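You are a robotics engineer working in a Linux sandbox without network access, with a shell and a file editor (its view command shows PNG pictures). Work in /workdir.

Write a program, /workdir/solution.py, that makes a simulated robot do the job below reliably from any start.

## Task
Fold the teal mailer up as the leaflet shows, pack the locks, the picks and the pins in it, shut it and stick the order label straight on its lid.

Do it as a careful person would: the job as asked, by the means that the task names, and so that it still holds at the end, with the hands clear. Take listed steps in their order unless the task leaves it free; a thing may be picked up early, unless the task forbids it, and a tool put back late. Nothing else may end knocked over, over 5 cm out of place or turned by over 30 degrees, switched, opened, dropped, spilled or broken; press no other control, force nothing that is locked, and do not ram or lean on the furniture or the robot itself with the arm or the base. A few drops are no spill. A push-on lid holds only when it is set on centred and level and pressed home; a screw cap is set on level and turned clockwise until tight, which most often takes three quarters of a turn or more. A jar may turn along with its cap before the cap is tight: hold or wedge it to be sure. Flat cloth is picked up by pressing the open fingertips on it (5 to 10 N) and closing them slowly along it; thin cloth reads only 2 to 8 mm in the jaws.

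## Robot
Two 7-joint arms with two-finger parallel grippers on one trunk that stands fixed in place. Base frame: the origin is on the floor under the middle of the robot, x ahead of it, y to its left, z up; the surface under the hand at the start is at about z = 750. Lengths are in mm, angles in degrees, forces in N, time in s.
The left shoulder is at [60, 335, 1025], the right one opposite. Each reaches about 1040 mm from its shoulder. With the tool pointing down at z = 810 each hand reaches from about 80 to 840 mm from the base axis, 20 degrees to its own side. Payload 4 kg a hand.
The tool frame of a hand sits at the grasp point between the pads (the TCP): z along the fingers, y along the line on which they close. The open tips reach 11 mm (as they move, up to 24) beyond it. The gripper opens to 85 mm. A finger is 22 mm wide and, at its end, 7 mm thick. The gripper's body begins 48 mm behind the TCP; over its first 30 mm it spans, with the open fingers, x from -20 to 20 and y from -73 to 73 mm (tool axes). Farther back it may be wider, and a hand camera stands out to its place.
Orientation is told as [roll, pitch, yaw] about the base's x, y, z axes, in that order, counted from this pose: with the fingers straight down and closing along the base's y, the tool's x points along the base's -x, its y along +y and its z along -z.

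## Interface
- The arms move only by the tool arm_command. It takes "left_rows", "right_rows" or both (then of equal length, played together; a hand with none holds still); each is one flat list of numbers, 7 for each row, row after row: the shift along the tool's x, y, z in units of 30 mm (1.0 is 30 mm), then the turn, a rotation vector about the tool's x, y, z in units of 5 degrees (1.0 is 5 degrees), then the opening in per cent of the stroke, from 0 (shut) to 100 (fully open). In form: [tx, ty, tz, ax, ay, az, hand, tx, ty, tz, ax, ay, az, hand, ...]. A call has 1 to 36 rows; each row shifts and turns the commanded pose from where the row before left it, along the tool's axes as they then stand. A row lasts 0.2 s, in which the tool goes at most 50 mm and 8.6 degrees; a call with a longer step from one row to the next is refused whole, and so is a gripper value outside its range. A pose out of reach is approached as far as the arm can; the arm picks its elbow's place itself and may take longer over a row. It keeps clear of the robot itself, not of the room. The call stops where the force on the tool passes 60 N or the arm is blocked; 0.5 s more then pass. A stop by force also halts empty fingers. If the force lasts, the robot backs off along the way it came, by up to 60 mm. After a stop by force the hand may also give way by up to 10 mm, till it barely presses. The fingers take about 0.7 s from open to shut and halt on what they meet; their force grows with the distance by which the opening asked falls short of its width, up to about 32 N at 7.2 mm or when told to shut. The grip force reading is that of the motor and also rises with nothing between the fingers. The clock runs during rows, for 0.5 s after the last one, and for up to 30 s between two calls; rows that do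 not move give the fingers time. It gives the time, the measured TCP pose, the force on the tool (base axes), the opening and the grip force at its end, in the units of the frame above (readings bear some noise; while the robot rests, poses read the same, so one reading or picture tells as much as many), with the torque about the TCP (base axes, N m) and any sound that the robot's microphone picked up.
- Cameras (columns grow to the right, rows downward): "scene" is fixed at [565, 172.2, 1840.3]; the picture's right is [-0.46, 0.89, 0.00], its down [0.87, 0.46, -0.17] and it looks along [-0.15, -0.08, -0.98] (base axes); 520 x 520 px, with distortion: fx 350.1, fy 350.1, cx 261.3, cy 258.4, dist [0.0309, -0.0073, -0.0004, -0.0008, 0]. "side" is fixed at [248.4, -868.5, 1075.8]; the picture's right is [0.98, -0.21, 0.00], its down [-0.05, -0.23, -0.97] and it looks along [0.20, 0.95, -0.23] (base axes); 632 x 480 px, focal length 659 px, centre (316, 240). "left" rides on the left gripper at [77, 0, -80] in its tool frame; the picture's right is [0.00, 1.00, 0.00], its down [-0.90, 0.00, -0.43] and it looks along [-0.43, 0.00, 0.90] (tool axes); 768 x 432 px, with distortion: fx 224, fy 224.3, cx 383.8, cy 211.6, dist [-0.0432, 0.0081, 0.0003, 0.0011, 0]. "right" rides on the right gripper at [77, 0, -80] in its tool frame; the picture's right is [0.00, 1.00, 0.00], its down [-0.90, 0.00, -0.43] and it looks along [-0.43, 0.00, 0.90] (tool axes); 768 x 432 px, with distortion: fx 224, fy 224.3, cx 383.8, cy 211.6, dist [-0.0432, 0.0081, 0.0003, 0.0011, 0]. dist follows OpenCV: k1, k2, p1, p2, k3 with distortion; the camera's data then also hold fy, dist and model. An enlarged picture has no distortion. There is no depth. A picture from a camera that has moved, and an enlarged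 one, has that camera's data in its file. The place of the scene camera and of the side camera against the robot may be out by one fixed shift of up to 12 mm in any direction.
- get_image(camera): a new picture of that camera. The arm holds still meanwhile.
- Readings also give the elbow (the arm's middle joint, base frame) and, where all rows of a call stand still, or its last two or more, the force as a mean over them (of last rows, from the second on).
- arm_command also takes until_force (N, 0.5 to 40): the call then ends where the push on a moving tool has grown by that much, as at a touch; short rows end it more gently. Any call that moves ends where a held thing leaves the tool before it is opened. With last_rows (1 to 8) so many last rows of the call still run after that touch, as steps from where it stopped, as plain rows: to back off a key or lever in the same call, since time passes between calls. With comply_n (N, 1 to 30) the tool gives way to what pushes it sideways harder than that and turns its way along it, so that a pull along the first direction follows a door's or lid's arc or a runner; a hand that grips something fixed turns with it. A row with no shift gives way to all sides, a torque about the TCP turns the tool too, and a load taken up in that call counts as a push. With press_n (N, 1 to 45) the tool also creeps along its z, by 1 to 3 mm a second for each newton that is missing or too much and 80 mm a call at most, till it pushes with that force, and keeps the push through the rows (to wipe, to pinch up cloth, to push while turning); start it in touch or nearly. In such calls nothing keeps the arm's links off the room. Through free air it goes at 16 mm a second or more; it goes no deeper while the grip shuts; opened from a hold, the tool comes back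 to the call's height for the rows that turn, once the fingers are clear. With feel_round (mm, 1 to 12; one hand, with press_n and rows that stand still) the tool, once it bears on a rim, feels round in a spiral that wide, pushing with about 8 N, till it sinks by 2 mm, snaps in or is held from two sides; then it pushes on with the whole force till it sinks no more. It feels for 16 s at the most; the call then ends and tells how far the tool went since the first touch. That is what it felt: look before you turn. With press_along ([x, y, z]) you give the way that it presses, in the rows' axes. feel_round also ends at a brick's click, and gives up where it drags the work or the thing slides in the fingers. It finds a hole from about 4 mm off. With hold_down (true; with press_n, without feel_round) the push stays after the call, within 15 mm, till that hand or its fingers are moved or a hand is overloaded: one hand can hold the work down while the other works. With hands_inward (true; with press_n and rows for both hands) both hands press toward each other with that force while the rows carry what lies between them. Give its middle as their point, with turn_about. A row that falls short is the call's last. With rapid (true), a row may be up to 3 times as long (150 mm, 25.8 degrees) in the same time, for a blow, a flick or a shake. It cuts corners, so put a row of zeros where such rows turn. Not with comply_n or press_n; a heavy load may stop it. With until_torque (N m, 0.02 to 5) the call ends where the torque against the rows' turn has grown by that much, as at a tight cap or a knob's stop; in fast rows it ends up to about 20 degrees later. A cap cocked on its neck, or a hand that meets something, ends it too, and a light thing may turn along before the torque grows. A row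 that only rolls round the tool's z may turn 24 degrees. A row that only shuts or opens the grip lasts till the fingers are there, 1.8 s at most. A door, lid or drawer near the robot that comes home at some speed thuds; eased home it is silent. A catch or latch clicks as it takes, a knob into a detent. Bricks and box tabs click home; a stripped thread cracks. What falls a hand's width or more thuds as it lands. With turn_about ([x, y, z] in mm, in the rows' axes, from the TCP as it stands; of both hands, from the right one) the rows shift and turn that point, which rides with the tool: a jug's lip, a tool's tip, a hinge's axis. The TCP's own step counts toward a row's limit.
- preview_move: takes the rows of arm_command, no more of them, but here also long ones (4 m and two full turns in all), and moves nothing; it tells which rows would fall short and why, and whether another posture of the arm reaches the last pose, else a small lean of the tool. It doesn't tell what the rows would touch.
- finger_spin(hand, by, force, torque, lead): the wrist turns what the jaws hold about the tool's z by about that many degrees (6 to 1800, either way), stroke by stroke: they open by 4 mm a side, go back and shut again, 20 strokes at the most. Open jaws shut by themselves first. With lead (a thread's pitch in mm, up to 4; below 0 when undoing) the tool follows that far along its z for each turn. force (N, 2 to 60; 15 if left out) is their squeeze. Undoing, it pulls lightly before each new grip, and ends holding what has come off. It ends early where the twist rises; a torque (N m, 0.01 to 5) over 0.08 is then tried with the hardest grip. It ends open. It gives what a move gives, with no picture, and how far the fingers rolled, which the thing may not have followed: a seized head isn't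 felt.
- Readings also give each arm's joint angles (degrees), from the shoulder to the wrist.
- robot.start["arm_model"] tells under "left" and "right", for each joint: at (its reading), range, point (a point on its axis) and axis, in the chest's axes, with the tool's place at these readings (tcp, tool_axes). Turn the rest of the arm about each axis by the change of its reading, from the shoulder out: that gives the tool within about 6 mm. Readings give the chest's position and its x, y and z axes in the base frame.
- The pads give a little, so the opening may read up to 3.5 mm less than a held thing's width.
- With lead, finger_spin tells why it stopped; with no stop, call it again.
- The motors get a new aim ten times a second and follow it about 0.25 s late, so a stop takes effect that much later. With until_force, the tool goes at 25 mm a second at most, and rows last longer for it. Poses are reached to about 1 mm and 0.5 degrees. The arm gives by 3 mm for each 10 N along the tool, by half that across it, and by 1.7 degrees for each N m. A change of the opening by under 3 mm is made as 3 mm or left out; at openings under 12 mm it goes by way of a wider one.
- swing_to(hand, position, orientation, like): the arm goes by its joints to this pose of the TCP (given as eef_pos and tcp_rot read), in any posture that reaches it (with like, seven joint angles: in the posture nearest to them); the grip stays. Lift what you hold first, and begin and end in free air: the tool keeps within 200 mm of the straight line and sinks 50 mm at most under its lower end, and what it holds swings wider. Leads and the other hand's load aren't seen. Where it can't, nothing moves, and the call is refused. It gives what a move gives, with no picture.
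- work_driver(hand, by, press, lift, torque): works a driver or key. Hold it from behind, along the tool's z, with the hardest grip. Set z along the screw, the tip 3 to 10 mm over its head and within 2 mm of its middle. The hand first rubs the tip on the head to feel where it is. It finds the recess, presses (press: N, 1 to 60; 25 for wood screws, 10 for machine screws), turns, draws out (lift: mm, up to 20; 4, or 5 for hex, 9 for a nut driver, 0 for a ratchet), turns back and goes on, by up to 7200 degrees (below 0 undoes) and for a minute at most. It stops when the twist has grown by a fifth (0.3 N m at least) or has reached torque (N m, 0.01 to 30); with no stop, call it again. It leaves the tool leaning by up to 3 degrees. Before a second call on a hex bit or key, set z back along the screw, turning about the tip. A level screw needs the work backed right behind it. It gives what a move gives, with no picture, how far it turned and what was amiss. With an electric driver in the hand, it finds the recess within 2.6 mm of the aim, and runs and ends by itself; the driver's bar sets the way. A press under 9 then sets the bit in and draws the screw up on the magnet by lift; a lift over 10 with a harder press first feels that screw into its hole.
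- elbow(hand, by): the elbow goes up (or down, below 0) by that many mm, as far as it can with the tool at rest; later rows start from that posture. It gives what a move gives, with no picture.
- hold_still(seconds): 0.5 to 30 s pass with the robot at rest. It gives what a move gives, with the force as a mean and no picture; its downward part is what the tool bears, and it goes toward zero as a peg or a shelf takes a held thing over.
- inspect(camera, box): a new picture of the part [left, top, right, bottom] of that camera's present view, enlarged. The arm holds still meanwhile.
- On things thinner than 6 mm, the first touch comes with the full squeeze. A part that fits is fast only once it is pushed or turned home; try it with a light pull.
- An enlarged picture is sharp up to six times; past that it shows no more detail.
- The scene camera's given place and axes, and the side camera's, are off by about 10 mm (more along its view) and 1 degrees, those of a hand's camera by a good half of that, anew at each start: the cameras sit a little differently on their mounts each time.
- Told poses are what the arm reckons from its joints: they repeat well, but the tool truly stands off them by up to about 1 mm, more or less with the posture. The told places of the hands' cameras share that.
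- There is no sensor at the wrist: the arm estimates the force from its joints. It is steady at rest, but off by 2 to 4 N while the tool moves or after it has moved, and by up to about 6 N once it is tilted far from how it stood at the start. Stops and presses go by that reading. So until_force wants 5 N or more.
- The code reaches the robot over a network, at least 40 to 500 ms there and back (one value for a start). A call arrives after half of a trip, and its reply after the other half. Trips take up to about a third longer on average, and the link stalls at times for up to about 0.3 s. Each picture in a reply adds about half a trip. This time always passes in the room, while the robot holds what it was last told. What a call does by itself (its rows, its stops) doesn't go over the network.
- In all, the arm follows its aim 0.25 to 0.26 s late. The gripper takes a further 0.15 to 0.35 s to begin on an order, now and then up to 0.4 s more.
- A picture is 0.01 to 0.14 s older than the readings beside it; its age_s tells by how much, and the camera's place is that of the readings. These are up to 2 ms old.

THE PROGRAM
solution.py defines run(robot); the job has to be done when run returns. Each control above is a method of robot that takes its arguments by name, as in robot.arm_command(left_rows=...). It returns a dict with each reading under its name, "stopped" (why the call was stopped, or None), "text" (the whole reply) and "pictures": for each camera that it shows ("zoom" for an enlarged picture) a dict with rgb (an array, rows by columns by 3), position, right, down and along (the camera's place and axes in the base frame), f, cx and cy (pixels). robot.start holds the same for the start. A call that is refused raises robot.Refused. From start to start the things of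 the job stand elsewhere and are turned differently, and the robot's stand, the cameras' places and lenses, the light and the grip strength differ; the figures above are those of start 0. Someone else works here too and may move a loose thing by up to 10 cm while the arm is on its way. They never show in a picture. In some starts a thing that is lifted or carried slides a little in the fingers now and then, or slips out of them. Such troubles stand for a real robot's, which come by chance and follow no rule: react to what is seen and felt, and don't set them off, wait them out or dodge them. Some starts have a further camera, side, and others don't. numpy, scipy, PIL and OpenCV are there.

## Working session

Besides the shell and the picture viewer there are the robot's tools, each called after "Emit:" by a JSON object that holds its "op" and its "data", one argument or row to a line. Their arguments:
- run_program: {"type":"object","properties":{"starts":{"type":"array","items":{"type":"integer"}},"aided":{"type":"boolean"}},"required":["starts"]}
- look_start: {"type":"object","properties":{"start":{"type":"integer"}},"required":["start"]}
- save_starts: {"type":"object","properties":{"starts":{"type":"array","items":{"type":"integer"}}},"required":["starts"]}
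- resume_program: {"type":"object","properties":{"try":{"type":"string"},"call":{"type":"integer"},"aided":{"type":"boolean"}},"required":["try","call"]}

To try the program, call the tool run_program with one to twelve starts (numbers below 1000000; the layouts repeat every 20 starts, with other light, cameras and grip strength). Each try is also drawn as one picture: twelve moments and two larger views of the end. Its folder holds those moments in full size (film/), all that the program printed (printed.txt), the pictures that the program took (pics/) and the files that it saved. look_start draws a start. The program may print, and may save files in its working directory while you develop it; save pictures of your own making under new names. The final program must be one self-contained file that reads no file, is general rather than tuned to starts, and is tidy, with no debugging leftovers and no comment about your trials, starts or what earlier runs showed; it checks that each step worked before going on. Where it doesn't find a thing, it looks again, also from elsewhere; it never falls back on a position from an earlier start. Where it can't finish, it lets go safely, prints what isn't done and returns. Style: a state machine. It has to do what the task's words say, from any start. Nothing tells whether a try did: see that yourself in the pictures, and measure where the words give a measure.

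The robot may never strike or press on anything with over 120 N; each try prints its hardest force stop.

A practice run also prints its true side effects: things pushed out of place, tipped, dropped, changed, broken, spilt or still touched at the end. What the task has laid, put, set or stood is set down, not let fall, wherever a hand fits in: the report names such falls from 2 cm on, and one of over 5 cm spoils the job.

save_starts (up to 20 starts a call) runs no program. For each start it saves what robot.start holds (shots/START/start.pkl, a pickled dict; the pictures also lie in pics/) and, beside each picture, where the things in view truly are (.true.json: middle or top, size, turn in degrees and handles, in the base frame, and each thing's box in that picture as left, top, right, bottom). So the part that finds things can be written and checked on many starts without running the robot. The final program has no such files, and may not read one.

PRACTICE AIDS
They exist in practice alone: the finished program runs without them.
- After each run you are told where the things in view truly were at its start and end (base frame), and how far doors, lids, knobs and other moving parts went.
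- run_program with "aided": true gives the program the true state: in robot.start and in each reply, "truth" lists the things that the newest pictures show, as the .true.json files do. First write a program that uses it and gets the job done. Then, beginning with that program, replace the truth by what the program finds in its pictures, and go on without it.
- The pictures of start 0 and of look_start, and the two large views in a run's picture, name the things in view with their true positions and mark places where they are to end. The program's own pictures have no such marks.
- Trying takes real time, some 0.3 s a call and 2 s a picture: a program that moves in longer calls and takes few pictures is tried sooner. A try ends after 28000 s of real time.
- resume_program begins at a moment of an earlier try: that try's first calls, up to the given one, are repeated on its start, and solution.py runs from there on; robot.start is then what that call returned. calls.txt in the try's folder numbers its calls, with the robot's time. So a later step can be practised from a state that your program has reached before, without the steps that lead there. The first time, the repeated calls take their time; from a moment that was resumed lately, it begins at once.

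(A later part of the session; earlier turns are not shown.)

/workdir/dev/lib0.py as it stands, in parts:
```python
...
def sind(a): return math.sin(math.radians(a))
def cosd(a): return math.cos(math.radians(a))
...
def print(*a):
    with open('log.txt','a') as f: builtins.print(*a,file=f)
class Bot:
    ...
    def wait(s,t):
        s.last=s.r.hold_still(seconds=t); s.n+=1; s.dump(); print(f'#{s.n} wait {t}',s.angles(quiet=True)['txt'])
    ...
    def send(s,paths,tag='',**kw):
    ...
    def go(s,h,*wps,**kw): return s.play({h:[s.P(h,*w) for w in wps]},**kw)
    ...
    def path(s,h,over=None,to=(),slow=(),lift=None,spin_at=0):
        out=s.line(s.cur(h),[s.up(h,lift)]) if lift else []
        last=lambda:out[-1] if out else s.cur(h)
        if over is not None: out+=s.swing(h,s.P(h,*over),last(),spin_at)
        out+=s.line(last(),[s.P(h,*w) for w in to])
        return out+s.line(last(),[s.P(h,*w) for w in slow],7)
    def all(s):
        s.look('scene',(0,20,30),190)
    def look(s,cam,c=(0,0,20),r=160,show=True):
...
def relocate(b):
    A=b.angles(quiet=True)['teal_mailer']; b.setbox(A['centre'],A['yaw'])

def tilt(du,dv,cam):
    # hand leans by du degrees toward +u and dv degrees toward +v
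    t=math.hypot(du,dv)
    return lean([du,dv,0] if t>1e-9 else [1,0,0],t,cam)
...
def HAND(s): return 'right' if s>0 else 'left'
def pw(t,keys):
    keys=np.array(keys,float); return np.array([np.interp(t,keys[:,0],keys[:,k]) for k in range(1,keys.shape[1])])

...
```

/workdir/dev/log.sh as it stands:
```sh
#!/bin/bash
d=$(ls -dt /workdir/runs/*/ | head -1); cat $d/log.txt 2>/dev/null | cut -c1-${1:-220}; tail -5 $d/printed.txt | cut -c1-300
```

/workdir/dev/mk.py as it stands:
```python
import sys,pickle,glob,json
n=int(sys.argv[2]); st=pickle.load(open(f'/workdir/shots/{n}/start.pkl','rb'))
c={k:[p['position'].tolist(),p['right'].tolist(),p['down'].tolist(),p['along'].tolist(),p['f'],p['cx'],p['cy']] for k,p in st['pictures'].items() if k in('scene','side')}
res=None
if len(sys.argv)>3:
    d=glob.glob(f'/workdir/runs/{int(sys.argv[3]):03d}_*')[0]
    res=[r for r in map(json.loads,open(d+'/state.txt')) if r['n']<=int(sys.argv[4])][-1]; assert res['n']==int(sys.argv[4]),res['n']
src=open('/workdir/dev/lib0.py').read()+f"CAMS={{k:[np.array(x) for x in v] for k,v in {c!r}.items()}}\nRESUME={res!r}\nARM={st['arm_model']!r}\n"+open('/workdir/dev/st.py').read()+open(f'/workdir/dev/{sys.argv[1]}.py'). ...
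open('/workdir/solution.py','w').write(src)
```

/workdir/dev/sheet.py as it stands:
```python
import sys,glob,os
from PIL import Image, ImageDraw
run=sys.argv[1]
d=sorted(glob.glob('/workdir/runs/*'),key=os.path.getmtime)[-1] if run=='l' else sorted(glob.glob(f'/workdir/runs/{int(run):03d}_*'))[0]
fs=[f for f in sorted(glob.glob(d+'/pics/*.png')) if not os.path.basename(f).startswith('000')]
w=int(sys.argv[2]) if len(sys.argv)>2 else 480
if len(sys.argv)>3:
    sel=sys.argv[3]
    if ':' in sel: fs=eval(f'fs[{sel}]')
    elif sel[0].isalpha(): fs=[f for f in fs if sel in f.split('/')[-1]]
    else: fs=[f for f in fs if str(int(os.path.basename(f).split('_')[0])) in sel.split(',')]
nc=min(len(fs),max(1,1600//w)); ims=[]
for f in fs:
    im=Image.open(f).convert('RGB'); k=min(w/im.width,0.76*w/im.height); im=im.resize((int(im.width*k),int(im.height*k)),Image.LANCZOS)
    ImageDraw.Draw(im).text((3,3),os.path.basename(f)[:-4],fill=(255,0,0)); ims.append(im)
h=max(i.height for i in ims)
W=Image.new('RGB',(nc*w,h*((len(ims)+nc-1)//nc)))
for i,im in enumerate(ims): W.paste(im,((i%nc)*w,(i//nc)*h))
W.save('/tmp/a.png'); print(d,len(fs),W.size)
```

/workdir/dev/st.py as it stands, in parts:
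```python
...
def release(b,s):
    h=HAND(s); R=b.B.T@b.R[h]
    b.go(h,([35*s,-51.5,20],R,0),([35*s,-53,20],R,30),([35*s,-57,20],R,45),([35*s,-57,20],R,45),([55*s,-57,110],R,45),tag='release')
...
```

View /workdir/start0/pics/000_scene.png

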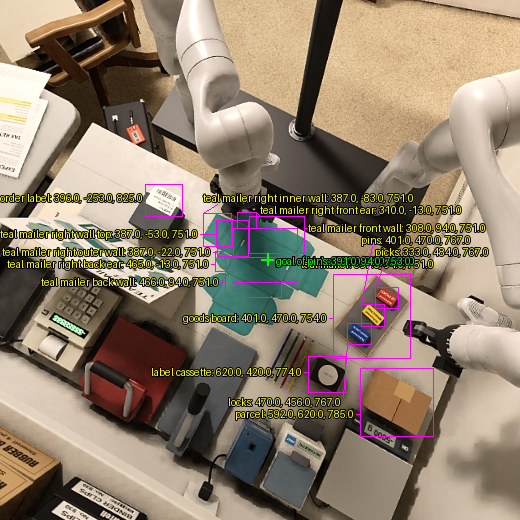

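```bash
cd /workdir; ls runs; ls runs/021_start0 runs/021_start0/pics | head -60; cat runs/021_start0/log.txt | cut -c1-220
```

```text
002_start0
003_start0
004_start0
005_start0
006_start0
007_start0
008_start0
009_start4
010_start4
011_start0
012_start0
013_start0
014_start0
015_start0
016_start0
017_start0
018_start0
019_start0
020_start0
021_start0
runs/021_start0:
calls.txt
film
film.png
log.txt
pics
printed.txt
solution.py
state.txt

runs/021_start0/pics:
015_zoom.json
015_zoom.png
024_zoom.json
024_zoom.png
028_zoom.json
028_zoom.png
029_zoom.json
029_zoom.png
034_zoom.json
034_zoom.png
053_zoom.json
053_zoom.png
067_zoom.json
067_zoom.png
073_zoom.json
073_zoom.png
077_zoom.json
077_zoom.png
079_zoom.json
079_zoom.png
083_zoom.json
083_zoom.png
086_zoom.json
086_zoom.png
089_zoom.json
089_zoom.png
091_zoom.json
091_zoom.png
093_zoom.json
093_zoom.png
095_zoom.json
095_zoom.png
098_zoom.json
098_zoom.png
100_zoom.json
100_zoom.png
102_zoom.json
102_zoom.png
#9    box(-1,-1,2) -0deg front=76
#10  l[-103 212 0] F(-1 0 4) r[-12 -6 6] d18 F(1 -3 30) | box(0,0,1) -0deg front=74
#11 lift l[-100 185 57] d8 F(-4 10 4) r[-12 -6 6] d16 F(4 -12 31) | Llid_wing=12 back=2 lid=34
#12  l[-100 99 68] F(1 5 2) r[-12 -6 6] d17 F(1 -6 30) | back=10 lid=95
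#13  l[-115 180 131] | Llid_wing=1 back=0
#14  l[-84 140 42] | lid=44
#16 grip l[-72 107 60] op2.9 | Llid_wing=0 back=3 box(1,1,1) -0deg lid=87
#17 over l[-73 41 93] d6 F(-1 3 8) op3.2 | back=130 box(0,0,1) -0deg lid=-66
#20 wait 3 lid=-67
#21  l[-118 140 195] | back=70 lid=-22
#22  r[16 -13 129] | box(1,-0,1) -0deg
#24 hold r[35 -51 21] d4 F(-1 -0 6) op2.9 | back=68 box(0,1,2) -0deg front=90
   TEXT ['the left upper arm leant on something, up to 6 N']
#25  l[-120 -76 20] | back=66 box(1,-0,2) -0deg
#26 ear l[-60 -28 20] F(-0 2 3) | Lfront_ear=155 box(1,-1,2) -0deg
#27 wait 3 Lfront_ear=154 back=65
#28  l[-130 -24 50] | Lfront_ear=89 box(-0,-1,2) -0deg
#29  l[-121 82 16] | box(1,-1,2) -0deg
#30 ear l[-58 39 24] | Lback_ear=151 back=62
#31 wait 3 Lback_ear=149 back=60 box(1,-0,2) -0deg
#32  l[-129 29 57] | Lback_ear=85 box(1,-1,2) -0deg
#33  l[-169 -1 151] | 
#34 release r[56 -57 111] | box(0,0,1) -0deg front=76
#35  r[171 -50 151] | 
#37 hold l[-35 -52 19] op2.9 | box(-1,-1,2) -0deg front=90
#38  r[122 -76 20] | back=61 box(0,0,2) -0deg
#39 ear r[60 -29 20] | Rfront_ear=155 box(-0,-1,2) -0deg
#40 wait 3 Rfront_ear=156
#41  r[130 -24 50] | Rfront_ear=90 box(1,-0,2) -0deg
#42  r[122 83 17] | Rback_ear=2 box(0,0,2) -0deg
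#43 ear r[58 38 25] | Rback_ear=149 back=63
#44 wait 3 back=61
#45  r[130 30 58] | Rback_ear=86
#47  r[222 -25 -0] | 
#48 lift r[211 -24 21] d3 F(4 -0 0) l[-34 -53 19] F(-1 2 6) op2.9 | Rinner=5 Router=6 Rwall_top=6 box(-1,-1,2) -0deg
#49  r[202 -24 38] d4 F(5 0 2) | Rinner=15 Router=3 Rwall_top=20 box(-1,-2,2) -0deg
#50  r[155 -24 40] F(3 -1 1) l[-36 -53 18] F(1 0 5) op2.9 | Rinner=26 Router=7 Rwall_top=59 box(-2,-2,2) -0deg
#51    Rinner=25 Rwall_top=60 box(-2,-2,1) -0deg
#52  r[206 -24 81] | Rinner=11 Router=1 Rwall_top=28 back=62 box(-1,-2,2) -0deg
#53 grip r[147 -11 27] F(-3 -1 1) op2.9 | Rinner=30 Router=2 Rwall_top=57 box(-0,-1,2) -0deg
#55 outer r[89 -11 83] F(2 -0 -3) op2.9 | Louter=1 Rback_ear=88 Rinner=-7 Router=87 Rwall_top=10 box(-1,-1,3) -0deg tilt 1
#57 wait 3 Rinner=-8
#58  r[126 -11 116] | Rback_ear=86 Rinner=1 Router=47 Rwall_top=24 box(-1,-1,2) -0deg
#60  r[163 -11 63] F(1 -0 3) | Rinner=16 Router=20 Rwall_top=56 box(-1,-2,2) -0deg
#61 (40, 60, 115, 42) r[92 -12 62] | Rinner=1 Router=58 Rwall_top=34 box(-1,-1,2) -0deg
#63 (40, 60, 91, 42) r[69 -11 63] F(2 -2 4) | Router=82 Rwall_top=28 box(-2,-1,2) -0deg
#65 (18, 45, 90.5, 40) r[70 -11 53] d6 F(5 -2 11) op52.0 | Rback_ear=87 Rinner=6 Router=85 Rwall_top=33
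#67 (0, 35, 90, 26) r[71 -10 39] d13 F(3 -4 25) op53.6 | Rback_ear=86 Rinner=16 Router=84 Rwall_top=49
#69 (0, 15, 90, 18) r[85 -10 29] d11 F(10 -4 25) op55.3 | Rinner=20 Router=67 Rwall_top=66
#71 (0, 9, 89.4, 18) r[88 -10 27] d10 F(9 -3 21) op55.3 | Rinner=22 Router=64 Rwall_top=68
#73 (0, 3, 86.2, 18) r[88 -10 27] d10 F(9 -2 21) op55.3 | 
#75  r[85 -11 99] d11 STOP stopped in row 5 (right hand): the held thing left the tool; the commanded pose is now the measured  | Rinner=7 Router=62 Rwall_top=41 box(-0,-1,3) -0deg tilt 1
```

```bash
cd /workdir; python3 dev/sheet.py 21 400 '-14:'
```

```text
/workdir/runs/021_start0 14 (1600, 1216)
```

View /tmp/a.png

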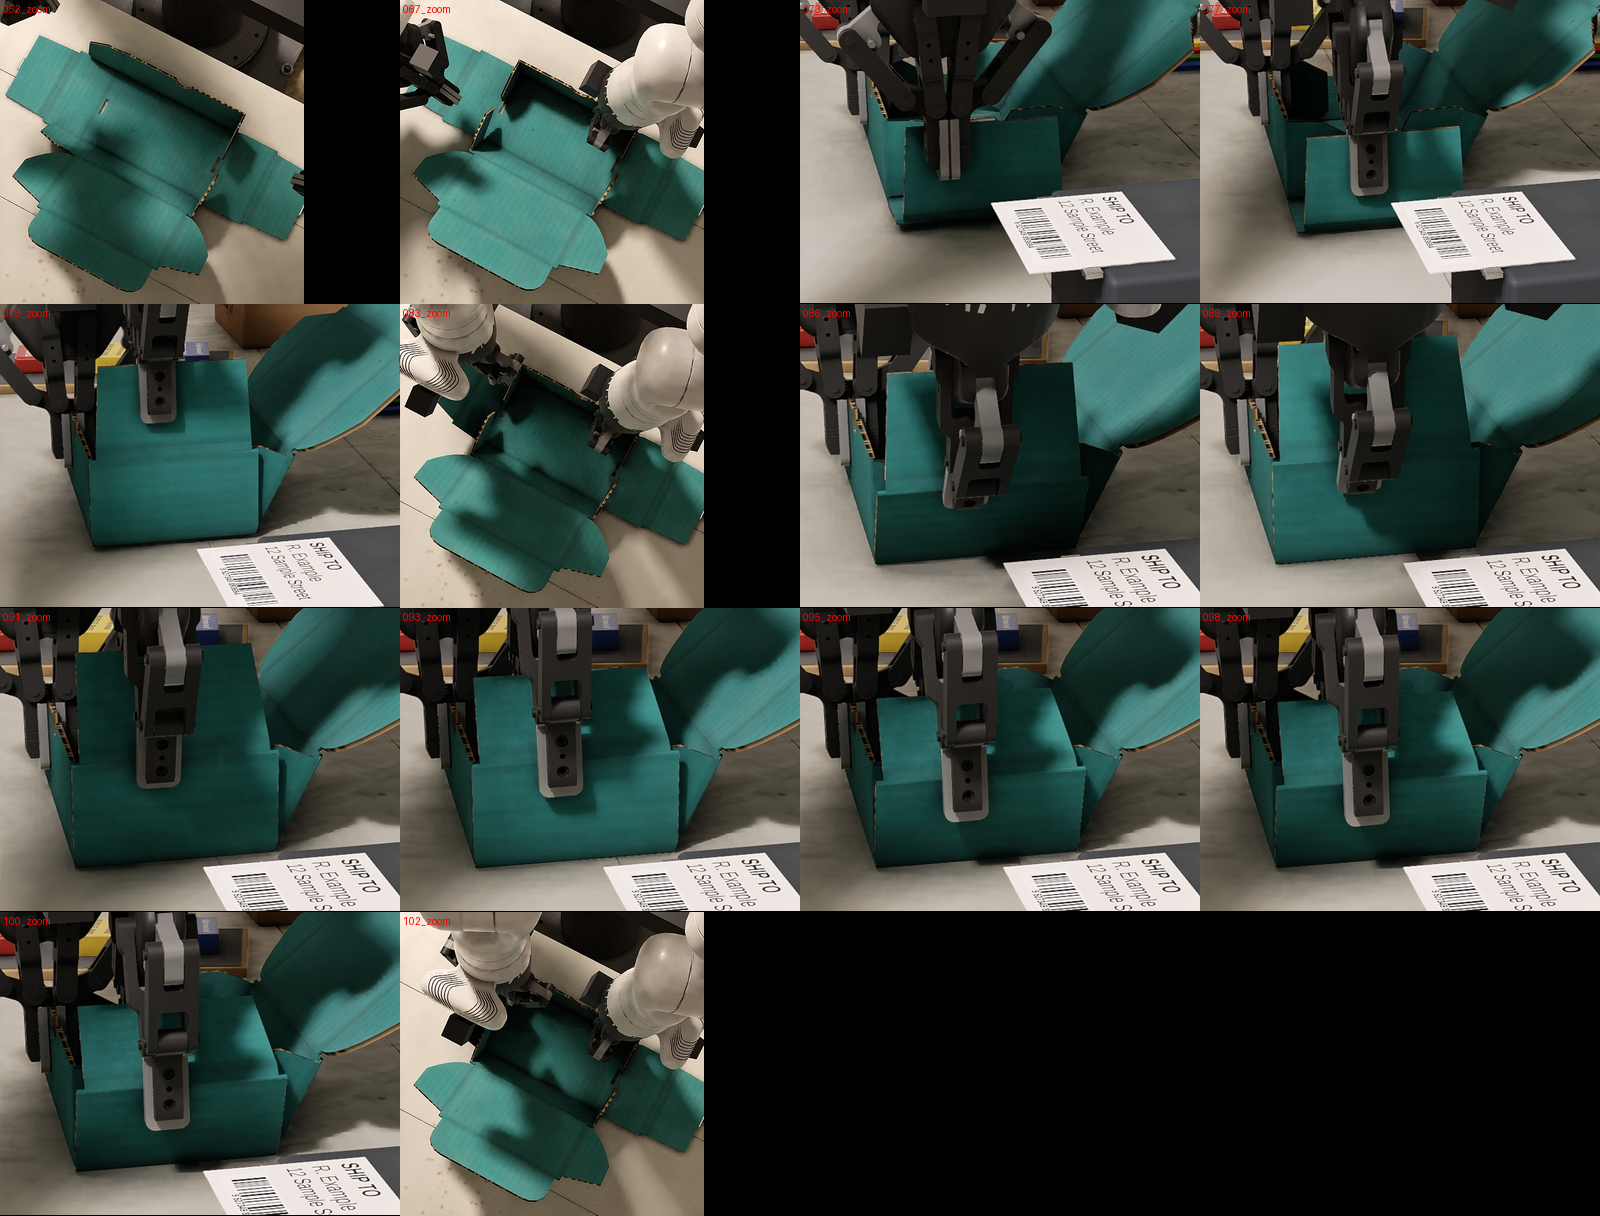

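```bash
cd /workdir; cat > dev/e7.py <<'E'
def roll(b,s,V=-12):
    h=HAND(s)
    def jaw(lean_,op,u,z):
        R=tilt(s*lean_,0,[0,1,0]); across=np.array([-s*cosd(lean_),0,sind(lean_)])
        return (np.array([s*u,V,z])+across*op/2,R,op/0.85)
    b.go(h,jaw(0,45,215,120),jaw(30,45,215,100),jaw(30,45,205,50))
    for seg in ([(30,45,150,48),(30,45,120,47)],[(30,45,92,46)],[(20,42,91,40),(10,40,91,34)],[(0,38,91,26)],[(0,25,91,22),(0,15,90.5,20)],[(0,9,89.4,18),(0,9,89.4,18)],[(0,0,85.3,18),(0,0,85.3,18),(0,0,85.3,18)]):
        b.go(h,*[jaw(*k) for k in seg],step=9,tag=str(seg[-1]))
        b.look('side',(s*80,0,50),100,show=False)
    b.go(h,jaw(0,0,85.3,18),jaw(0,25,97,18),jaw(0,25,97,18),jaw(0,25,97,18),jaw(0,25,97,110))
    b.all()
def run(robot):
    b=Bot(robot); roll(b,1); b.look('side',(0,0,50),120)
E
python3 dev/mk.py e7 0 21 59; sed -n 55,62p runs/021_start0/calls.txt | cut -c1-150
```

```text
55 162.6 s arm_command
56 163.0 s inspect
57 167.0 s hold_still
58 168.9 s arm_command
59 169.2 s inspect
60 172.3 s arm_command
61 174.7 s arm_command
62 175.1 s inspect
```

Emit:
{"op": "resume_program", "data": {
  "try": "021_start0",
  "call": 59,
  "aided": true
}}

```text
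start 0: the program ran to its end; ended at 193 s after 18 calls; force stops 0; side effects: order box front is still touched; picture: runs/022_start0/film.png
truly, at the start (base frame, mm): teal mailer middle [387.0, 94.0, 751.0], turned -90.0 degrees; locks middle [470.0, 456.0, 767.0], turned -99.0 degrees; teal mailer inside top [391.0, 94.0, 753.0], turned -90.0 degrees; picks middle [333.0, 484.0, 767.0], turned -97.0 degrees; pins middle [401.0, 470.0, 767.0], turned -106.0 degrees; order label middle [396.0, -253.0, 825.0], turned -89.0 degrees; goods board middle [401.0, 470.0, 754.0], turned -102.0 degrees; teal mailer right outer wall middle [387.0, -22.0, 751.0], turned to -0.0 degrees (shut 90.0, open 0.0); parcel middle [592.0, 620.0, 785.0], turned -90.0 degrees; teal mailer right front ear middle [310.0, -13.0, 751.0], turned to -0.0 degrees (shut 90.0, open 0.0); teal mailer right wall top middle [387.0, -53.0, 751.0], turned to -0.0 degrees (shut 90.0, open 0.0); teal mailer front wall middle [308.0, 94.0, 751.0], turned to 0.0 degrees (shut 90.0, open 0.0); teal mailer right back ear middle [465.0, -13.0, 751.0], turned to 0.0 degrees (shut 90.0, open 0.0); teal mailer back wall middle [466.0, 94.0, 751.0], turned to -0.0 degrees (shut 90.0, open 0.0); teal mailer right inner wall middle [387.0, -83.0, 751.0], turned to -0.0 degrees (shut 90.0, open 0.0); label cassette middle [620.0, 420.0, 774.0], turned -90.0 degrees
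truly, at the end (base frame, mm): teal mailer middle [385.0, 96.0, 752.0], turned -90.0 degrees; locks middle [470.0, 456.0, 767.0], turned -99.0 degrees; teal mailer inside top [389.0, 96.0, 753.0], turned -90.0 degrees; picks middle [333.0, 484.0, 767.0], turned -97.0 degrees; pins middle [401.0, 470.0, 767.0], turned -106.0 degrees; order label middle [396.0, -253.0, 825.0], turned -89.0 degrees; teal mailer front wall middle [333.0, 96.0, 779.0], turned to 90.0 degrees (shut 90.0, open 0.0); teal mailer left front ear middle [356.0, 181.0, 778.0], turned to 88.7 degrees (shut 90.0, open 0.0); teal mailer right inner wall middle [384.0, -5.0, 815.0], turned to 65.7 degrees (shut 90.0, open 0.0); teal mailer right wall top middle [384.0, -27.0, 798.0], turned to 32.9 degrees (shut 90.0, open 0.0); teal mailer left outer wall middle [385.0, 212.0, 752.0], turned to 0.7 degrees (shut 90.0, open 0.0); teal mailer left back ear middle [428.0, 182.0, 785.0], turned to 85.0 degrees (shut 90.0, open 0.0); teal mailer right front ear middle [355.0, 11.0, 778.0], turned to 89.7 degrees (shut 90.0, open 0.0); teal mailer right back ear middle [428.0, 9.0, 785.0], turned to 85.0 degrees (shut 90.0, open 0.0); teal mailer right outer wall middle [384.0, -10.0, 773.0], turned to 51.3 degrees (shut 90.0, open 0.0); teal mailer back wall middle [448.0, 96.0, 776.0], turned to 63.4 degrees (shut 90.0, open 0.0)
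truly, parts that move: teal mailer right outer wall turns from 90 (shut) to 0 (open) degrees: -0 at the start, -0 to 90.5 on the way, 51.3 at the end; teal mailer right front ear turns from 90 (shut) to 0 (open) degrees: -0 at the start, -0 to 156.3 on the way, 89.7 at the end; teal mailer right wall top turns from 90 (shut) to 0 (open) degrees: -0 at the start, -0 to 62.8 on the way, 32.9 at the end; teal mailer front wall turns from 90 (shut) to 0 (open) degrees: 0 at the start, 0 to 90.1 on the way, 90 at the end; teal mailer right back ear turns from 90 (shut) to 0 (open) degrees: 0 at the start, 0 to 149.4 on the way, 85 at the end; teal mailer back wall turns from 90 (shut) to 0 (open) degrees: -0 at the start, -0 to 129.7 on the way, 63.4 at the end; teal mailer right inner wall turns from 90 (shut) to 0 (open) degrees: -0 at the start, -7.6 to 115 on the way, 65.7 at the end; teal mailer left front ear turns from 90 (shut) to 0 (open) degrees: 0 at the start, 0 to 155.2 on the way, 88.7 at the end
```

```bash
cd /workdir; dev/log.sh; python3 dev/sheet.py l 400
```

```text
#60  r[186 -12 62] | Lback_ear=85 Lfront_ear=89 Louter=1 Rfront_ear=90 Rinner=1 Router=47 Rwall_top=24 back=62 box(-1,-1,2) -0deg front=90
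#61 (30, 45, 120, 47) r[101 -11 59] | Rback_ear=92 Rinner=3 Router=90 Rwall_top=32
#63 (30, 45, 92, 46) r[73 -11 58] op46.1 | Rback_ear=95 Rinner=14 Rwall_top=57 box(-2,-1,2) -0deg
#65 (10, 40, 91, 34) r[70 -11 39] F(-0 -1 3) | Rinner=58 Rwall_top=63 box(-1,-1,2) -0deg
#67 (0, 38, 91, 26) r[72 -11 28] F(-0 -1 3) op39.2 | Rback_ear=91 Rinner=81 Router=89 Rwall_top=58 box(-1,-2,2) -0deg
#69 (0, 15, 90.5, 20) r[81 -11 21] d3 F(-4 -1 4) op21.2 | Rback_ear=89 Rinner=109 Rwall_top=52 box(2,-2,2) -1deg
#71 (0, 9, 89.4, 18) r[82 -11 21] d5 F(-6 -1 8) op19.3 | Rinner=114 Router=90 Rwall_top=49 back=63 box(1,-2,2) -0deg
#73 (0, 0, 85.3, 18) r[82 -11 21] d5 F(-5 -1 8) op19.3 | Rback_ear=90 Rinner=115 box(2,-1,2) -0deg
#75  r[85 -12 111] | Rback_ear=85 Rinner=66 Router=51 Rwall_top=33 box(-1,-1,2) -0deg
/workdir/runs/022_start0 10 (1600, 912)
```

View /tmp/a.png

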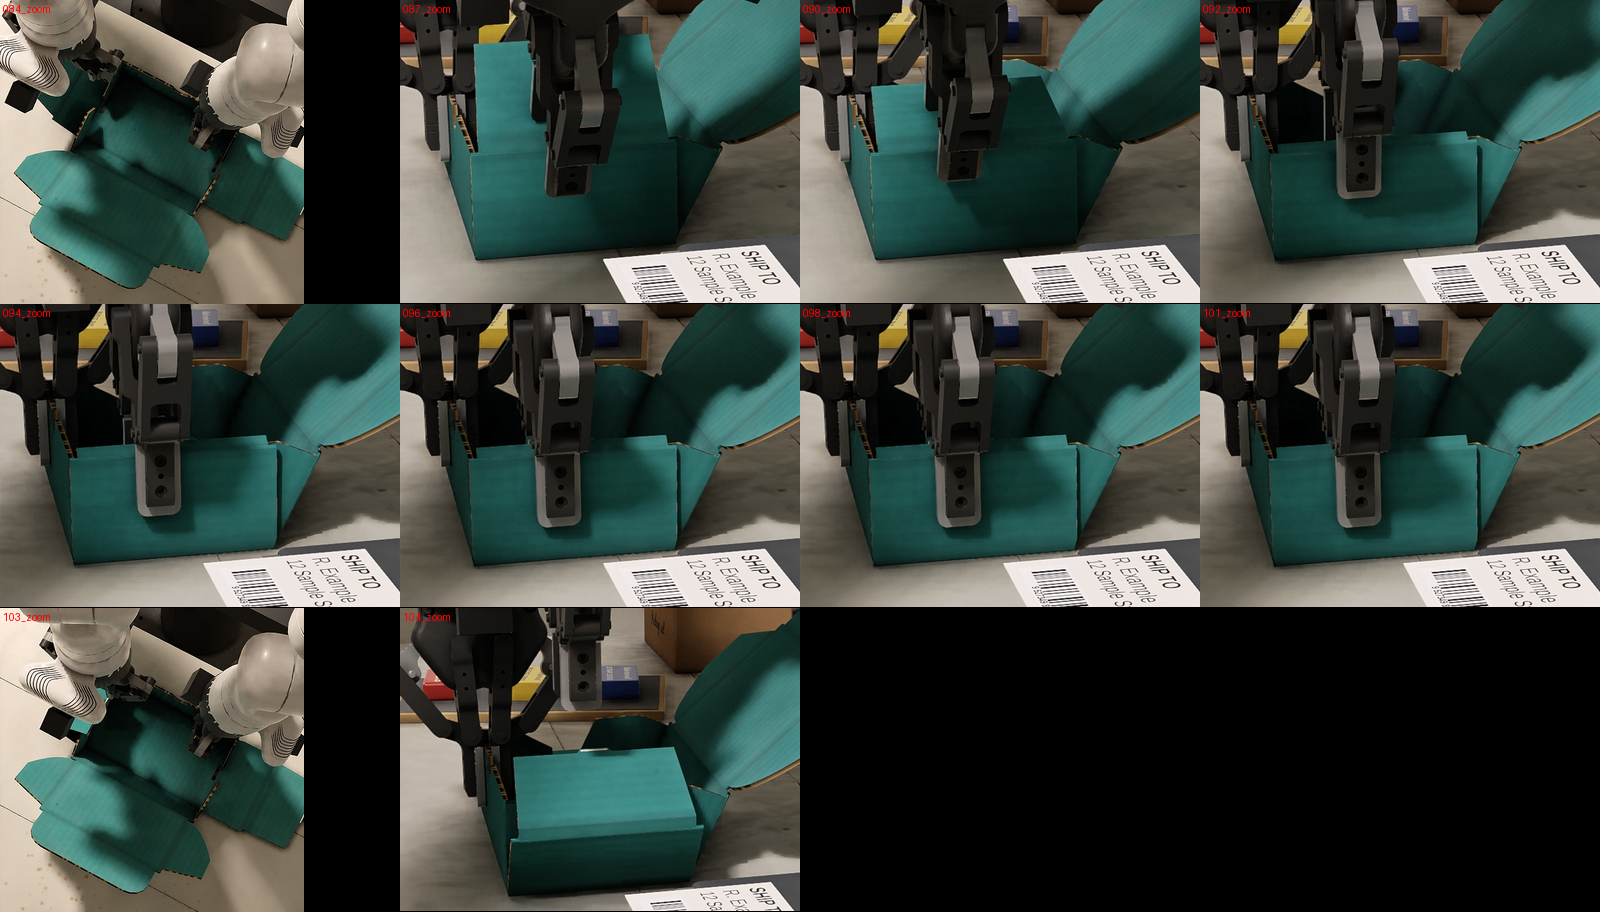

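```bash
cd /workdir; cat >> dev/st.py <<'E'
def roll(b,s,V=-12,look=False):
    h=HAND(s)
    def jaw(lean_,op,u,z):
        R=tilt(s*lean_,0,[0,1,0]); across=np.array([-s*cosd(lean_),0,sind(lean_)])
        return (np.array([s*u,V,z])+across*op/2,R,op/0.85)
    b.go(h,jaw(0,45,215,120),jaw(30,45,215,100),jaw(30,45,205,50))
    for seg in ([(30,45,150,48),(30,45,120,47),(30,45,92,46),(20,42,91,40),(10,40,91,34),(0,38,91,28)],[(0,25,92,26),(0,15,91,25)],[(0,9,89.4,25),(0,9,89.4,25)],[(0,0,85.3,25),(0,0,85.3,25),(0,0,85.3,25)]):
        b.go(h,*[jaw(*k) for k in seg],step=9,tag=str(seg[-1]))
        if look: b.look('side',(s*80,0,50),100,show=False)
def earpress(b,s,F=12):
    h=HAND(s); R=tilt(0,0,[s,0,0])
    def at(v,f):
        r=pw(v,[(13,58.7),(25,57.2),(45,57.2)])[0]
        return ([87*s,0,1.35+math.sqrt(r*r-(51.5-v)**2)],R,(v-7)*2/0.85,[0,0,-f])
    b.send({h:b.path(h,([87*s,0,110],R,at(43,0)[2]),[([87*s,0,66],R,at(43,0)[2])],[at(43,F)],lift=110)},tag='touch')
    b.go(h,*[at(v,F) for v in np.linspace(43,29,8)[1:]],tag='draw')
    b.go(h,*[at(v,F) for v in np.linspace(29,15,8)[1:]],tag='draw')
E
cat > dev/e7.py <<'E'
def run(robot):
    b=Bot(robot); release(b,-1); b.all(); relocate(b); earpress(b,-1); b.look('side',(0,0,50),120); b.all(); relocate(b)
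    roll(b,1,look=True); b.all()
    R=b.B.T@b.R['left']; b.go('left',([-87,0,120],R,b.g['left']),([-170,0,150],R,b.g['left']))
    b.all()
    R=b.B.T@b.R['right']; b.go('right',([85,-12,25],R,0),([85,-12,25],R,30),([85,-12,25],R,30),([85,-12,25],R,30),([85,-12,120],R,30),([200,-12,150],R,30))
    b.all(); b.wait(5); b.all(); b.look('side',(0,0,50),120)
E
python3 dev/mk.py e7 0 21 59
```

```text
(no output)
```

Emit:
{"op": "resume_program", "data": {
  "try": "021_start0",
  "call": 59,
  "aided": true
}}

```text
start 0: the program ran to its end; ended at 220 s after 24 calls; force stops 0; side effects: order box right side is still touched; order box right inner is still touched; picture: runs/023_start0/film.png
truly, at the start (base frame, mm): teal mailer middle [387.0, 94.0, 751.0], turned -90.0 degrees; locks middle [470.0, 456.0, 767.0], turned -99.0 degrees; teal mailer inside top [391.0, 94.0, 753.0], turned -90.0 degrees; picks middle [333.0, 484.0, 767.0], turned -97.0 degrees; pins middle [401.0, 470.0, 767.0], turned -106.0 degrees; order label middle [396.0, -253.0, 825.0], turned -89.0 degrees; goods board middle [401.0, 470.0, 754.0], turned -102.0 degrees; teal mailer right outer wall middle [387.0, -22.0, 751.0], turned to -0.0 degrees (shut 90.0, open 0.0); parcel middle [592.0, 620.0, 785.0], turned -90.0 degrees; teal mailer right front ear middle [310.0, -13.0, 751.0], turned to -0.0 degrees (shut 90.0, open 0.0); teal mailer right wall top middle [387.0, -53.0, 751.0], turned to -0.0 degrees (shut 90.0, open 0.0); teal mailer front wall middle [308.0, 94.0, 751.0], turned to 0.0 degrees (shut 90.0, open 0.0); teal mailer right back ear middle [465.0, -13.0, 751.0], turned to 0.0 degrees (shut 90.0, open 0.0); teal mailer back wall middle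 [466.0, 94.0, 751.0], turned to -0.0 degrees (shut 90.0, open 0.0); teal mailer right inner wall middle [387.0, -83.0, 751.0], turned to -0.0 degrees (shut 90.0, open 0.0); label cassette middle [620.0, 420.0, 774.0], turned -90.0 degrees
truly, at the end (base frame, mm): teal mailer middle [322.0, -49.0, 844.0], turned -71.0 degrees; locks middle [470.0, 456.0, 767.0], turned -99.0 degrees; teal mailer inside top [325.0, -49.0, 841.0], turned -71.0 degrees; picks middle [333.0, 484.0, 767.0], turned -97.0 degrees; pins middle [401.0, 470.0, 767.0], turned -106.0 degrees; order label middle [396.0, -253.0, 825.0], turned -89.0 degrees; teal mailer right front ear middle [355.0, -111.0, 911.0], turned to 89.2 degrees (shut 90.0, open 0.0); teal mailer right wall top middle [396.0, -106.0, 893.0], turned to 39.1 degrees (shut 90.0, open 0.0); teal mailer right inner wall middle [377.0, -92.0, 880.0], turned to 96.0 degrees (shut 90.0, open 0.0); teal mailer right outer wall middle [373.0, -119.0, 880.0], turned to 87.3 degrees (shut 90.0, open 0.0); teal mailer right back ear middle [396.0, -117.0, 847.0], turned to 88.3 degrees (shut 90.0, open 0.0); teal mailer front wall middle [314.0, -33.0, 905.0], turned to 76.1 degrees (shut 90.0, open 0.0); teal mailer back wall middle [374.0, -43.0, 802.0], turned to 68.5 degrees (shut 90.0, open 0.0); teal mailer right lid wing middle [477.0, -109.0, 818.0], turned to -0.0 degrees (shut 90.0, open 0.0); teal mailer lid middle [446.0, -21.0, 792.0], turned to -20.5 degrees (shut 90.0, open 0.0); teal mailer left front ear middle [301.0, 44.0, 865.0], turned to 88.2 degrees (shut 90.0, open 0.0)
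truly, parts that move: teal mailer right outer wall turns from 90 (shut) to 0 (open) degrees: -0 at the start, -0 to 90.6 on the way, 87.3 at the end; teal mailer right front ear turns from 90 (shut) to 0 (open) degrees: -0 at the start, -0 to 93.7 on the way, 89.2 at the end; teal mailer right wall top turns from 90 (shut) to 0 (open) degrees: -0 at the start, -0 to 55.1 on the way, 39.1 at the end; teal mailer front wall turns from 90 (shut) to 0 (open) degrees: 0 at the start, 0 to 92.8 on the way, 76.1 at the end; teal mailer right back ear turns from 90 (shut) to 0 (open) degrees: 0 at the start, 0 to 95.2 on the way, 88.3 at the end; teal mailer back wall turns from 90 (shut) to 0 (open) degrees: -0 at the start, -0 to 77.9 on the way, 68.5 at the end; teal mailer right inner wall turns from 90 (shut) to 0 (open) degrees: -0 at the start, -0 to 111.2 on the way, 96 at the end; teal mailer left front ear turns from 90 (shut) to 0 (open) degrees: 88.8 at the start, 88.2 to 89.5 on the way, 88.2 at the end
```

```bash
cd /workdir; dev/log.sh; python3 dev/sheet.py l 400
```

```text
#60 release l[-55 -58 110] | Lback_ear=85 Lfront_ear=89 Louter=1 Rback_ear=86 Rfront_ear=90 Rinner=1 Router=47 Rwall_top=24 box(-1,-1,1) -0deg front=76
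#62 touch l[-87 -1 56] d3 F(0 0 10) | box(0,0,1) -0deg front=78
#63 draw l[-87 -2 51] d3 F(0 0 8) | back=78 front=93
#64 draw l[-88 -2 43] F(0 1 7) | Lback_ear=84 Lfront_ear=88 back=69 box(-1,0,1) 1deg
#67  r[186 -11 61] | box(0,0,1) 0deg
#68 (0, 38, 91, 28) r[72 -11 34] d6 F(2 -1 10) op40.9 | Lfront_ear=90 Rback_ear=95 Rfront_ear=94 Rinner=82 Router=91 Rwall_top=55 front=92
#70 (0, 15, 91, 25) r[79 -11 34] d10 F(-1 -2 16) op21.6 | Lfront_ear=89 Rback_ear=91 Rfront_ear=90 Rinner=102 Router=90 Rwall_top=50
#72 (0, 9, 89.4, 25) r[80 -11 34] d10 F(-0 -3 17) op20.0 | Rback_ear=89 Rinner=110 Router=89 Rwall_top=44
#74 (0, 0, 85.3, 25) r[80 -11 35] d11 F(-0 -3 17) op20.0 | Rinner=111 Rwall_top=42
#77  l[-169 -2 151] | Rfront_ear=89 back=68 front=77 lid=-23
#78    box(0,1,1) 0deg
#79  r[200 -11 151] | Lfront_ear=88 Rback_ear=88 Rinner=96 Router=87 Rwall_top=39 box(145,-66,94) 18deg tilt 64 front=76 lid=-20
#81 wait 5 
/workdir/runs/023_start0 13 (1600, 1216)
```

View /tmp/a.png

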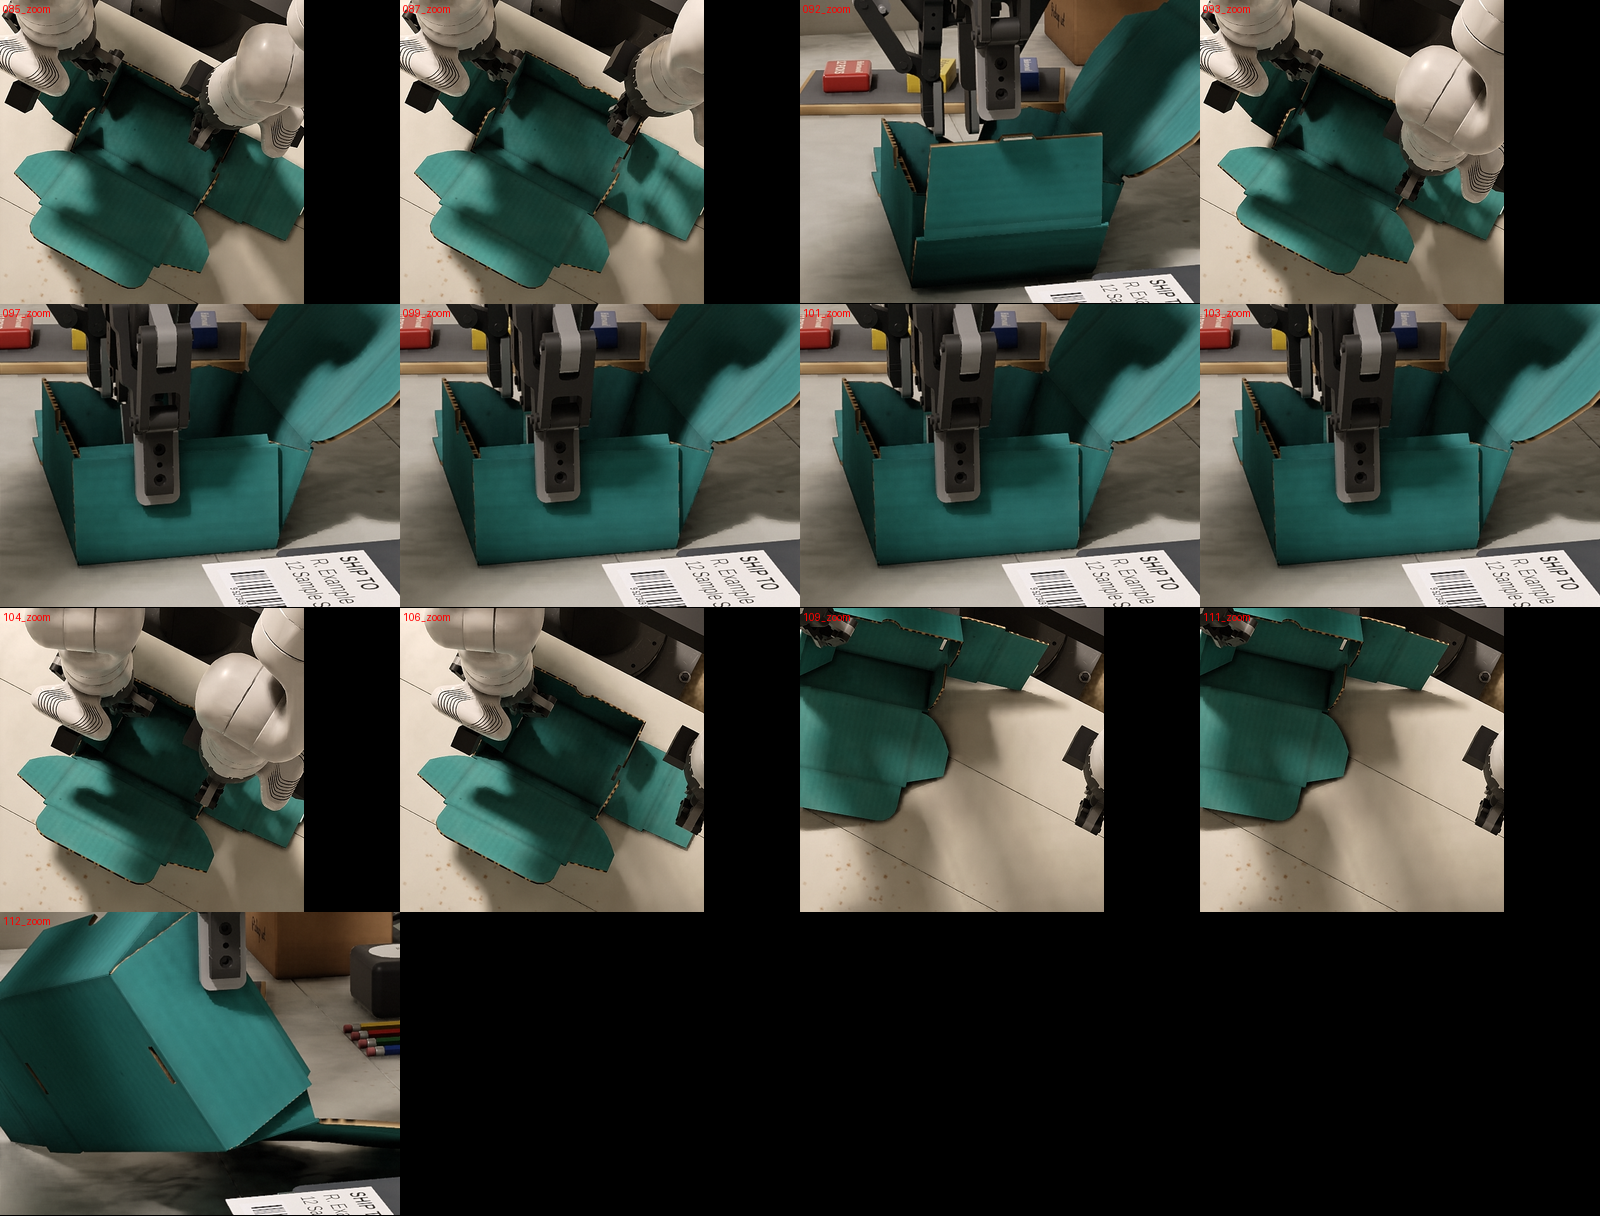

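```bash
cd /workdir; python3 - <<'E'
import json
for l in open('runs/023_start0/state.txt'):
    r=json.loads(l); m=r['m']
    if 62<=r['n']<=77: print(r['n'],[round(x) for x in m['left_wrist_force']],[round(x) for x in m['right_wrist_force']],[round(x,1) for x in m['right_wrist_torque']],[round(x) for x in m['left_eef_pos']],[round(x) for x in m['right_eef_pos']])
E
ls runs/023_start0/film
```

```text
62 [0, 0, 10] [0, 1, 0] [-0.1, 0.0, -0.1] [384, 183, 822] [375, -30, 885]
63 [0, 0, 8] [0, 1, 0] [-0.1, 0.0, -0.1] [383, 183, 823] [375, -30, 885]
64 [1, 0, 7] [0, 0, 0] [-0.1, 0.1, 0.0] [383, 184, 818] [375, -30, 885]
65 [1, 0, 7] [0, 0, 0] [-0.1, 0.1, 0.0] [383, 184, 818] [375, -30, 885]
66 [1, 0, 7] [0, 0, 0] [-0.1, 0.1, 0.0] [383, 184, 818] [375, -30, 885]
67 [1, 0, 7] [-1, -1, 0] [0.1, -0.1, -0.3] [383, 183, 818] [378, -100, 830]
68 [0, -2, 8] [-1, -2, 10] [-0.0, -0.3, -0.1] [383, 183, 818] [375, 25, 807]
69 [0, -2, 8] [-1, -2, 10] [-0.0, -0.3, -0.1] [383, 183, 818] [375, 25, 807]
70 [0, -1, 8] [-2, 1, 16] [0.3, 0.0, -0.2] [383, 183, 818] [375, 17, 809]
71 [0, -1, 8] [-2, 1, 16] [0.3, 0.0, -0.2] [383, 183, 818] [375, 17, 809]
72 [1, -1, 7] [-3, 0, 17] [0.4, 0.2, -0.2] [383, 183, 818] [376, 16, 809]
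73 [1, -1, 7] [-3, 0, 17] [0.4, 0.2, -0.2] [383, 183, 818] [376, 16, 809]
74 [1, -1, 7] [-3, 0, 17] [0.5, 0.2, -0.2] [383, 183, 818] [376, 16, 809]
75 [1, -1, 7] [-3, 0, 17] [0.5, 0.2, -0.2] [383, 183, 818] [376, 16, 809]
76 [1, -1, 7] [-3, 0, 17] [0.5, 0.2, -0.2] [383, 183, 818] [376, 16, 809]
77 [1, -2, 0] [-3, 0, 17] [0.6, 0.2, -0.2] [380, 266, 925] [376, 16, 809]
00_169s.png
01_169s.png
02_188s.png
03_188s.png
04_188s.png
05_199s.png
06_199s.png
07_213s.png
08_213s.png
09_213s.png
10_220s.png
11_220s.png
```

View /workdir/runs/023_start0/film.png

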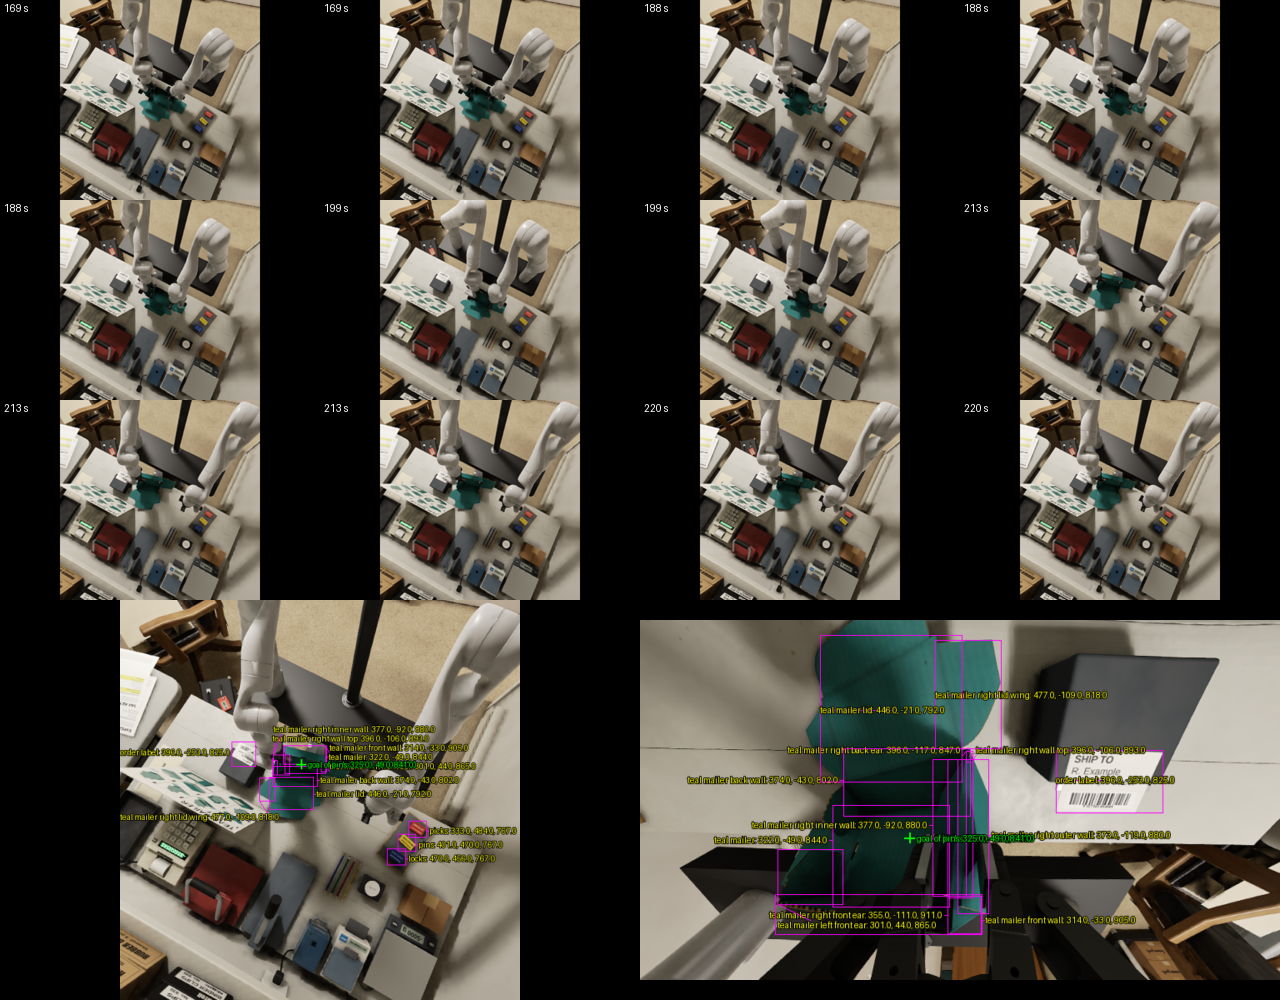

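```bash
cd /workdir; python3 - <<'E'
s=open('dev/st.py').read()
s=s[:s.index('def earpress')]
s+='''def earpress(b,s,F=13):
    h=HAND(s)
    def at(v,t,op,f,up=0):
        R=tilt(0,t,[s,0,0]); a=np.array([0,cosd(t),-sind(t)])
        return (np.array([86*s,v,1.35+math.sqrt(56**2-(51.5-v)**2)+up])-a*(op/2+6),R,op/0.85,[0,0,-f])
    b.send({h:b.path(h,at(49,9,84,0,50)[:3],[at(49,9,84,0,10)],[at(49,9,84,F)],lift=110)},tag='touch')
    b.go(h,*[at(v,9,84,F) for v in np.linspace(49,21,10)[1:]],tag='draw')
    b.go(h,*[at(21,t,84,F) for t in (6,3,0,-3)],*[at(21,-3,op,F) for op in (80,76,72,69,69,69)],tag='front')
'''
open('dev/st.py','w').write(s)
E
cat > dev/e7.py <<'E'
def run(robot):
    b=Bot(robot); release(b,-1); b.all(); relocate(b); earpress(b,-1); b.look('side',(0,0,50),120); b.all(); relocate(b)
    roll(b,1,look=True); b.all()
    R=b.B.T@b.R['left']; b.go('left',([-86,-20,45],R,90),([-86,-20,120],R,90),([-170,0,150],R,90))
    b.all()
    R=b.B.T@b.R['right']; b.go('right',([85,-12,25],R,0),([85,-12,25],R,70),([85,-12,25],R,70),([85,-12,25],R,70),([85,-12,120],R,70),([200,-12,150],R,70))
    b.all(); b.wait(5); b.all(); b.look('side',(0,0,50),120)
E
python3 dev/mk.py e7 0 21 59
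```

```text
(no output)
```

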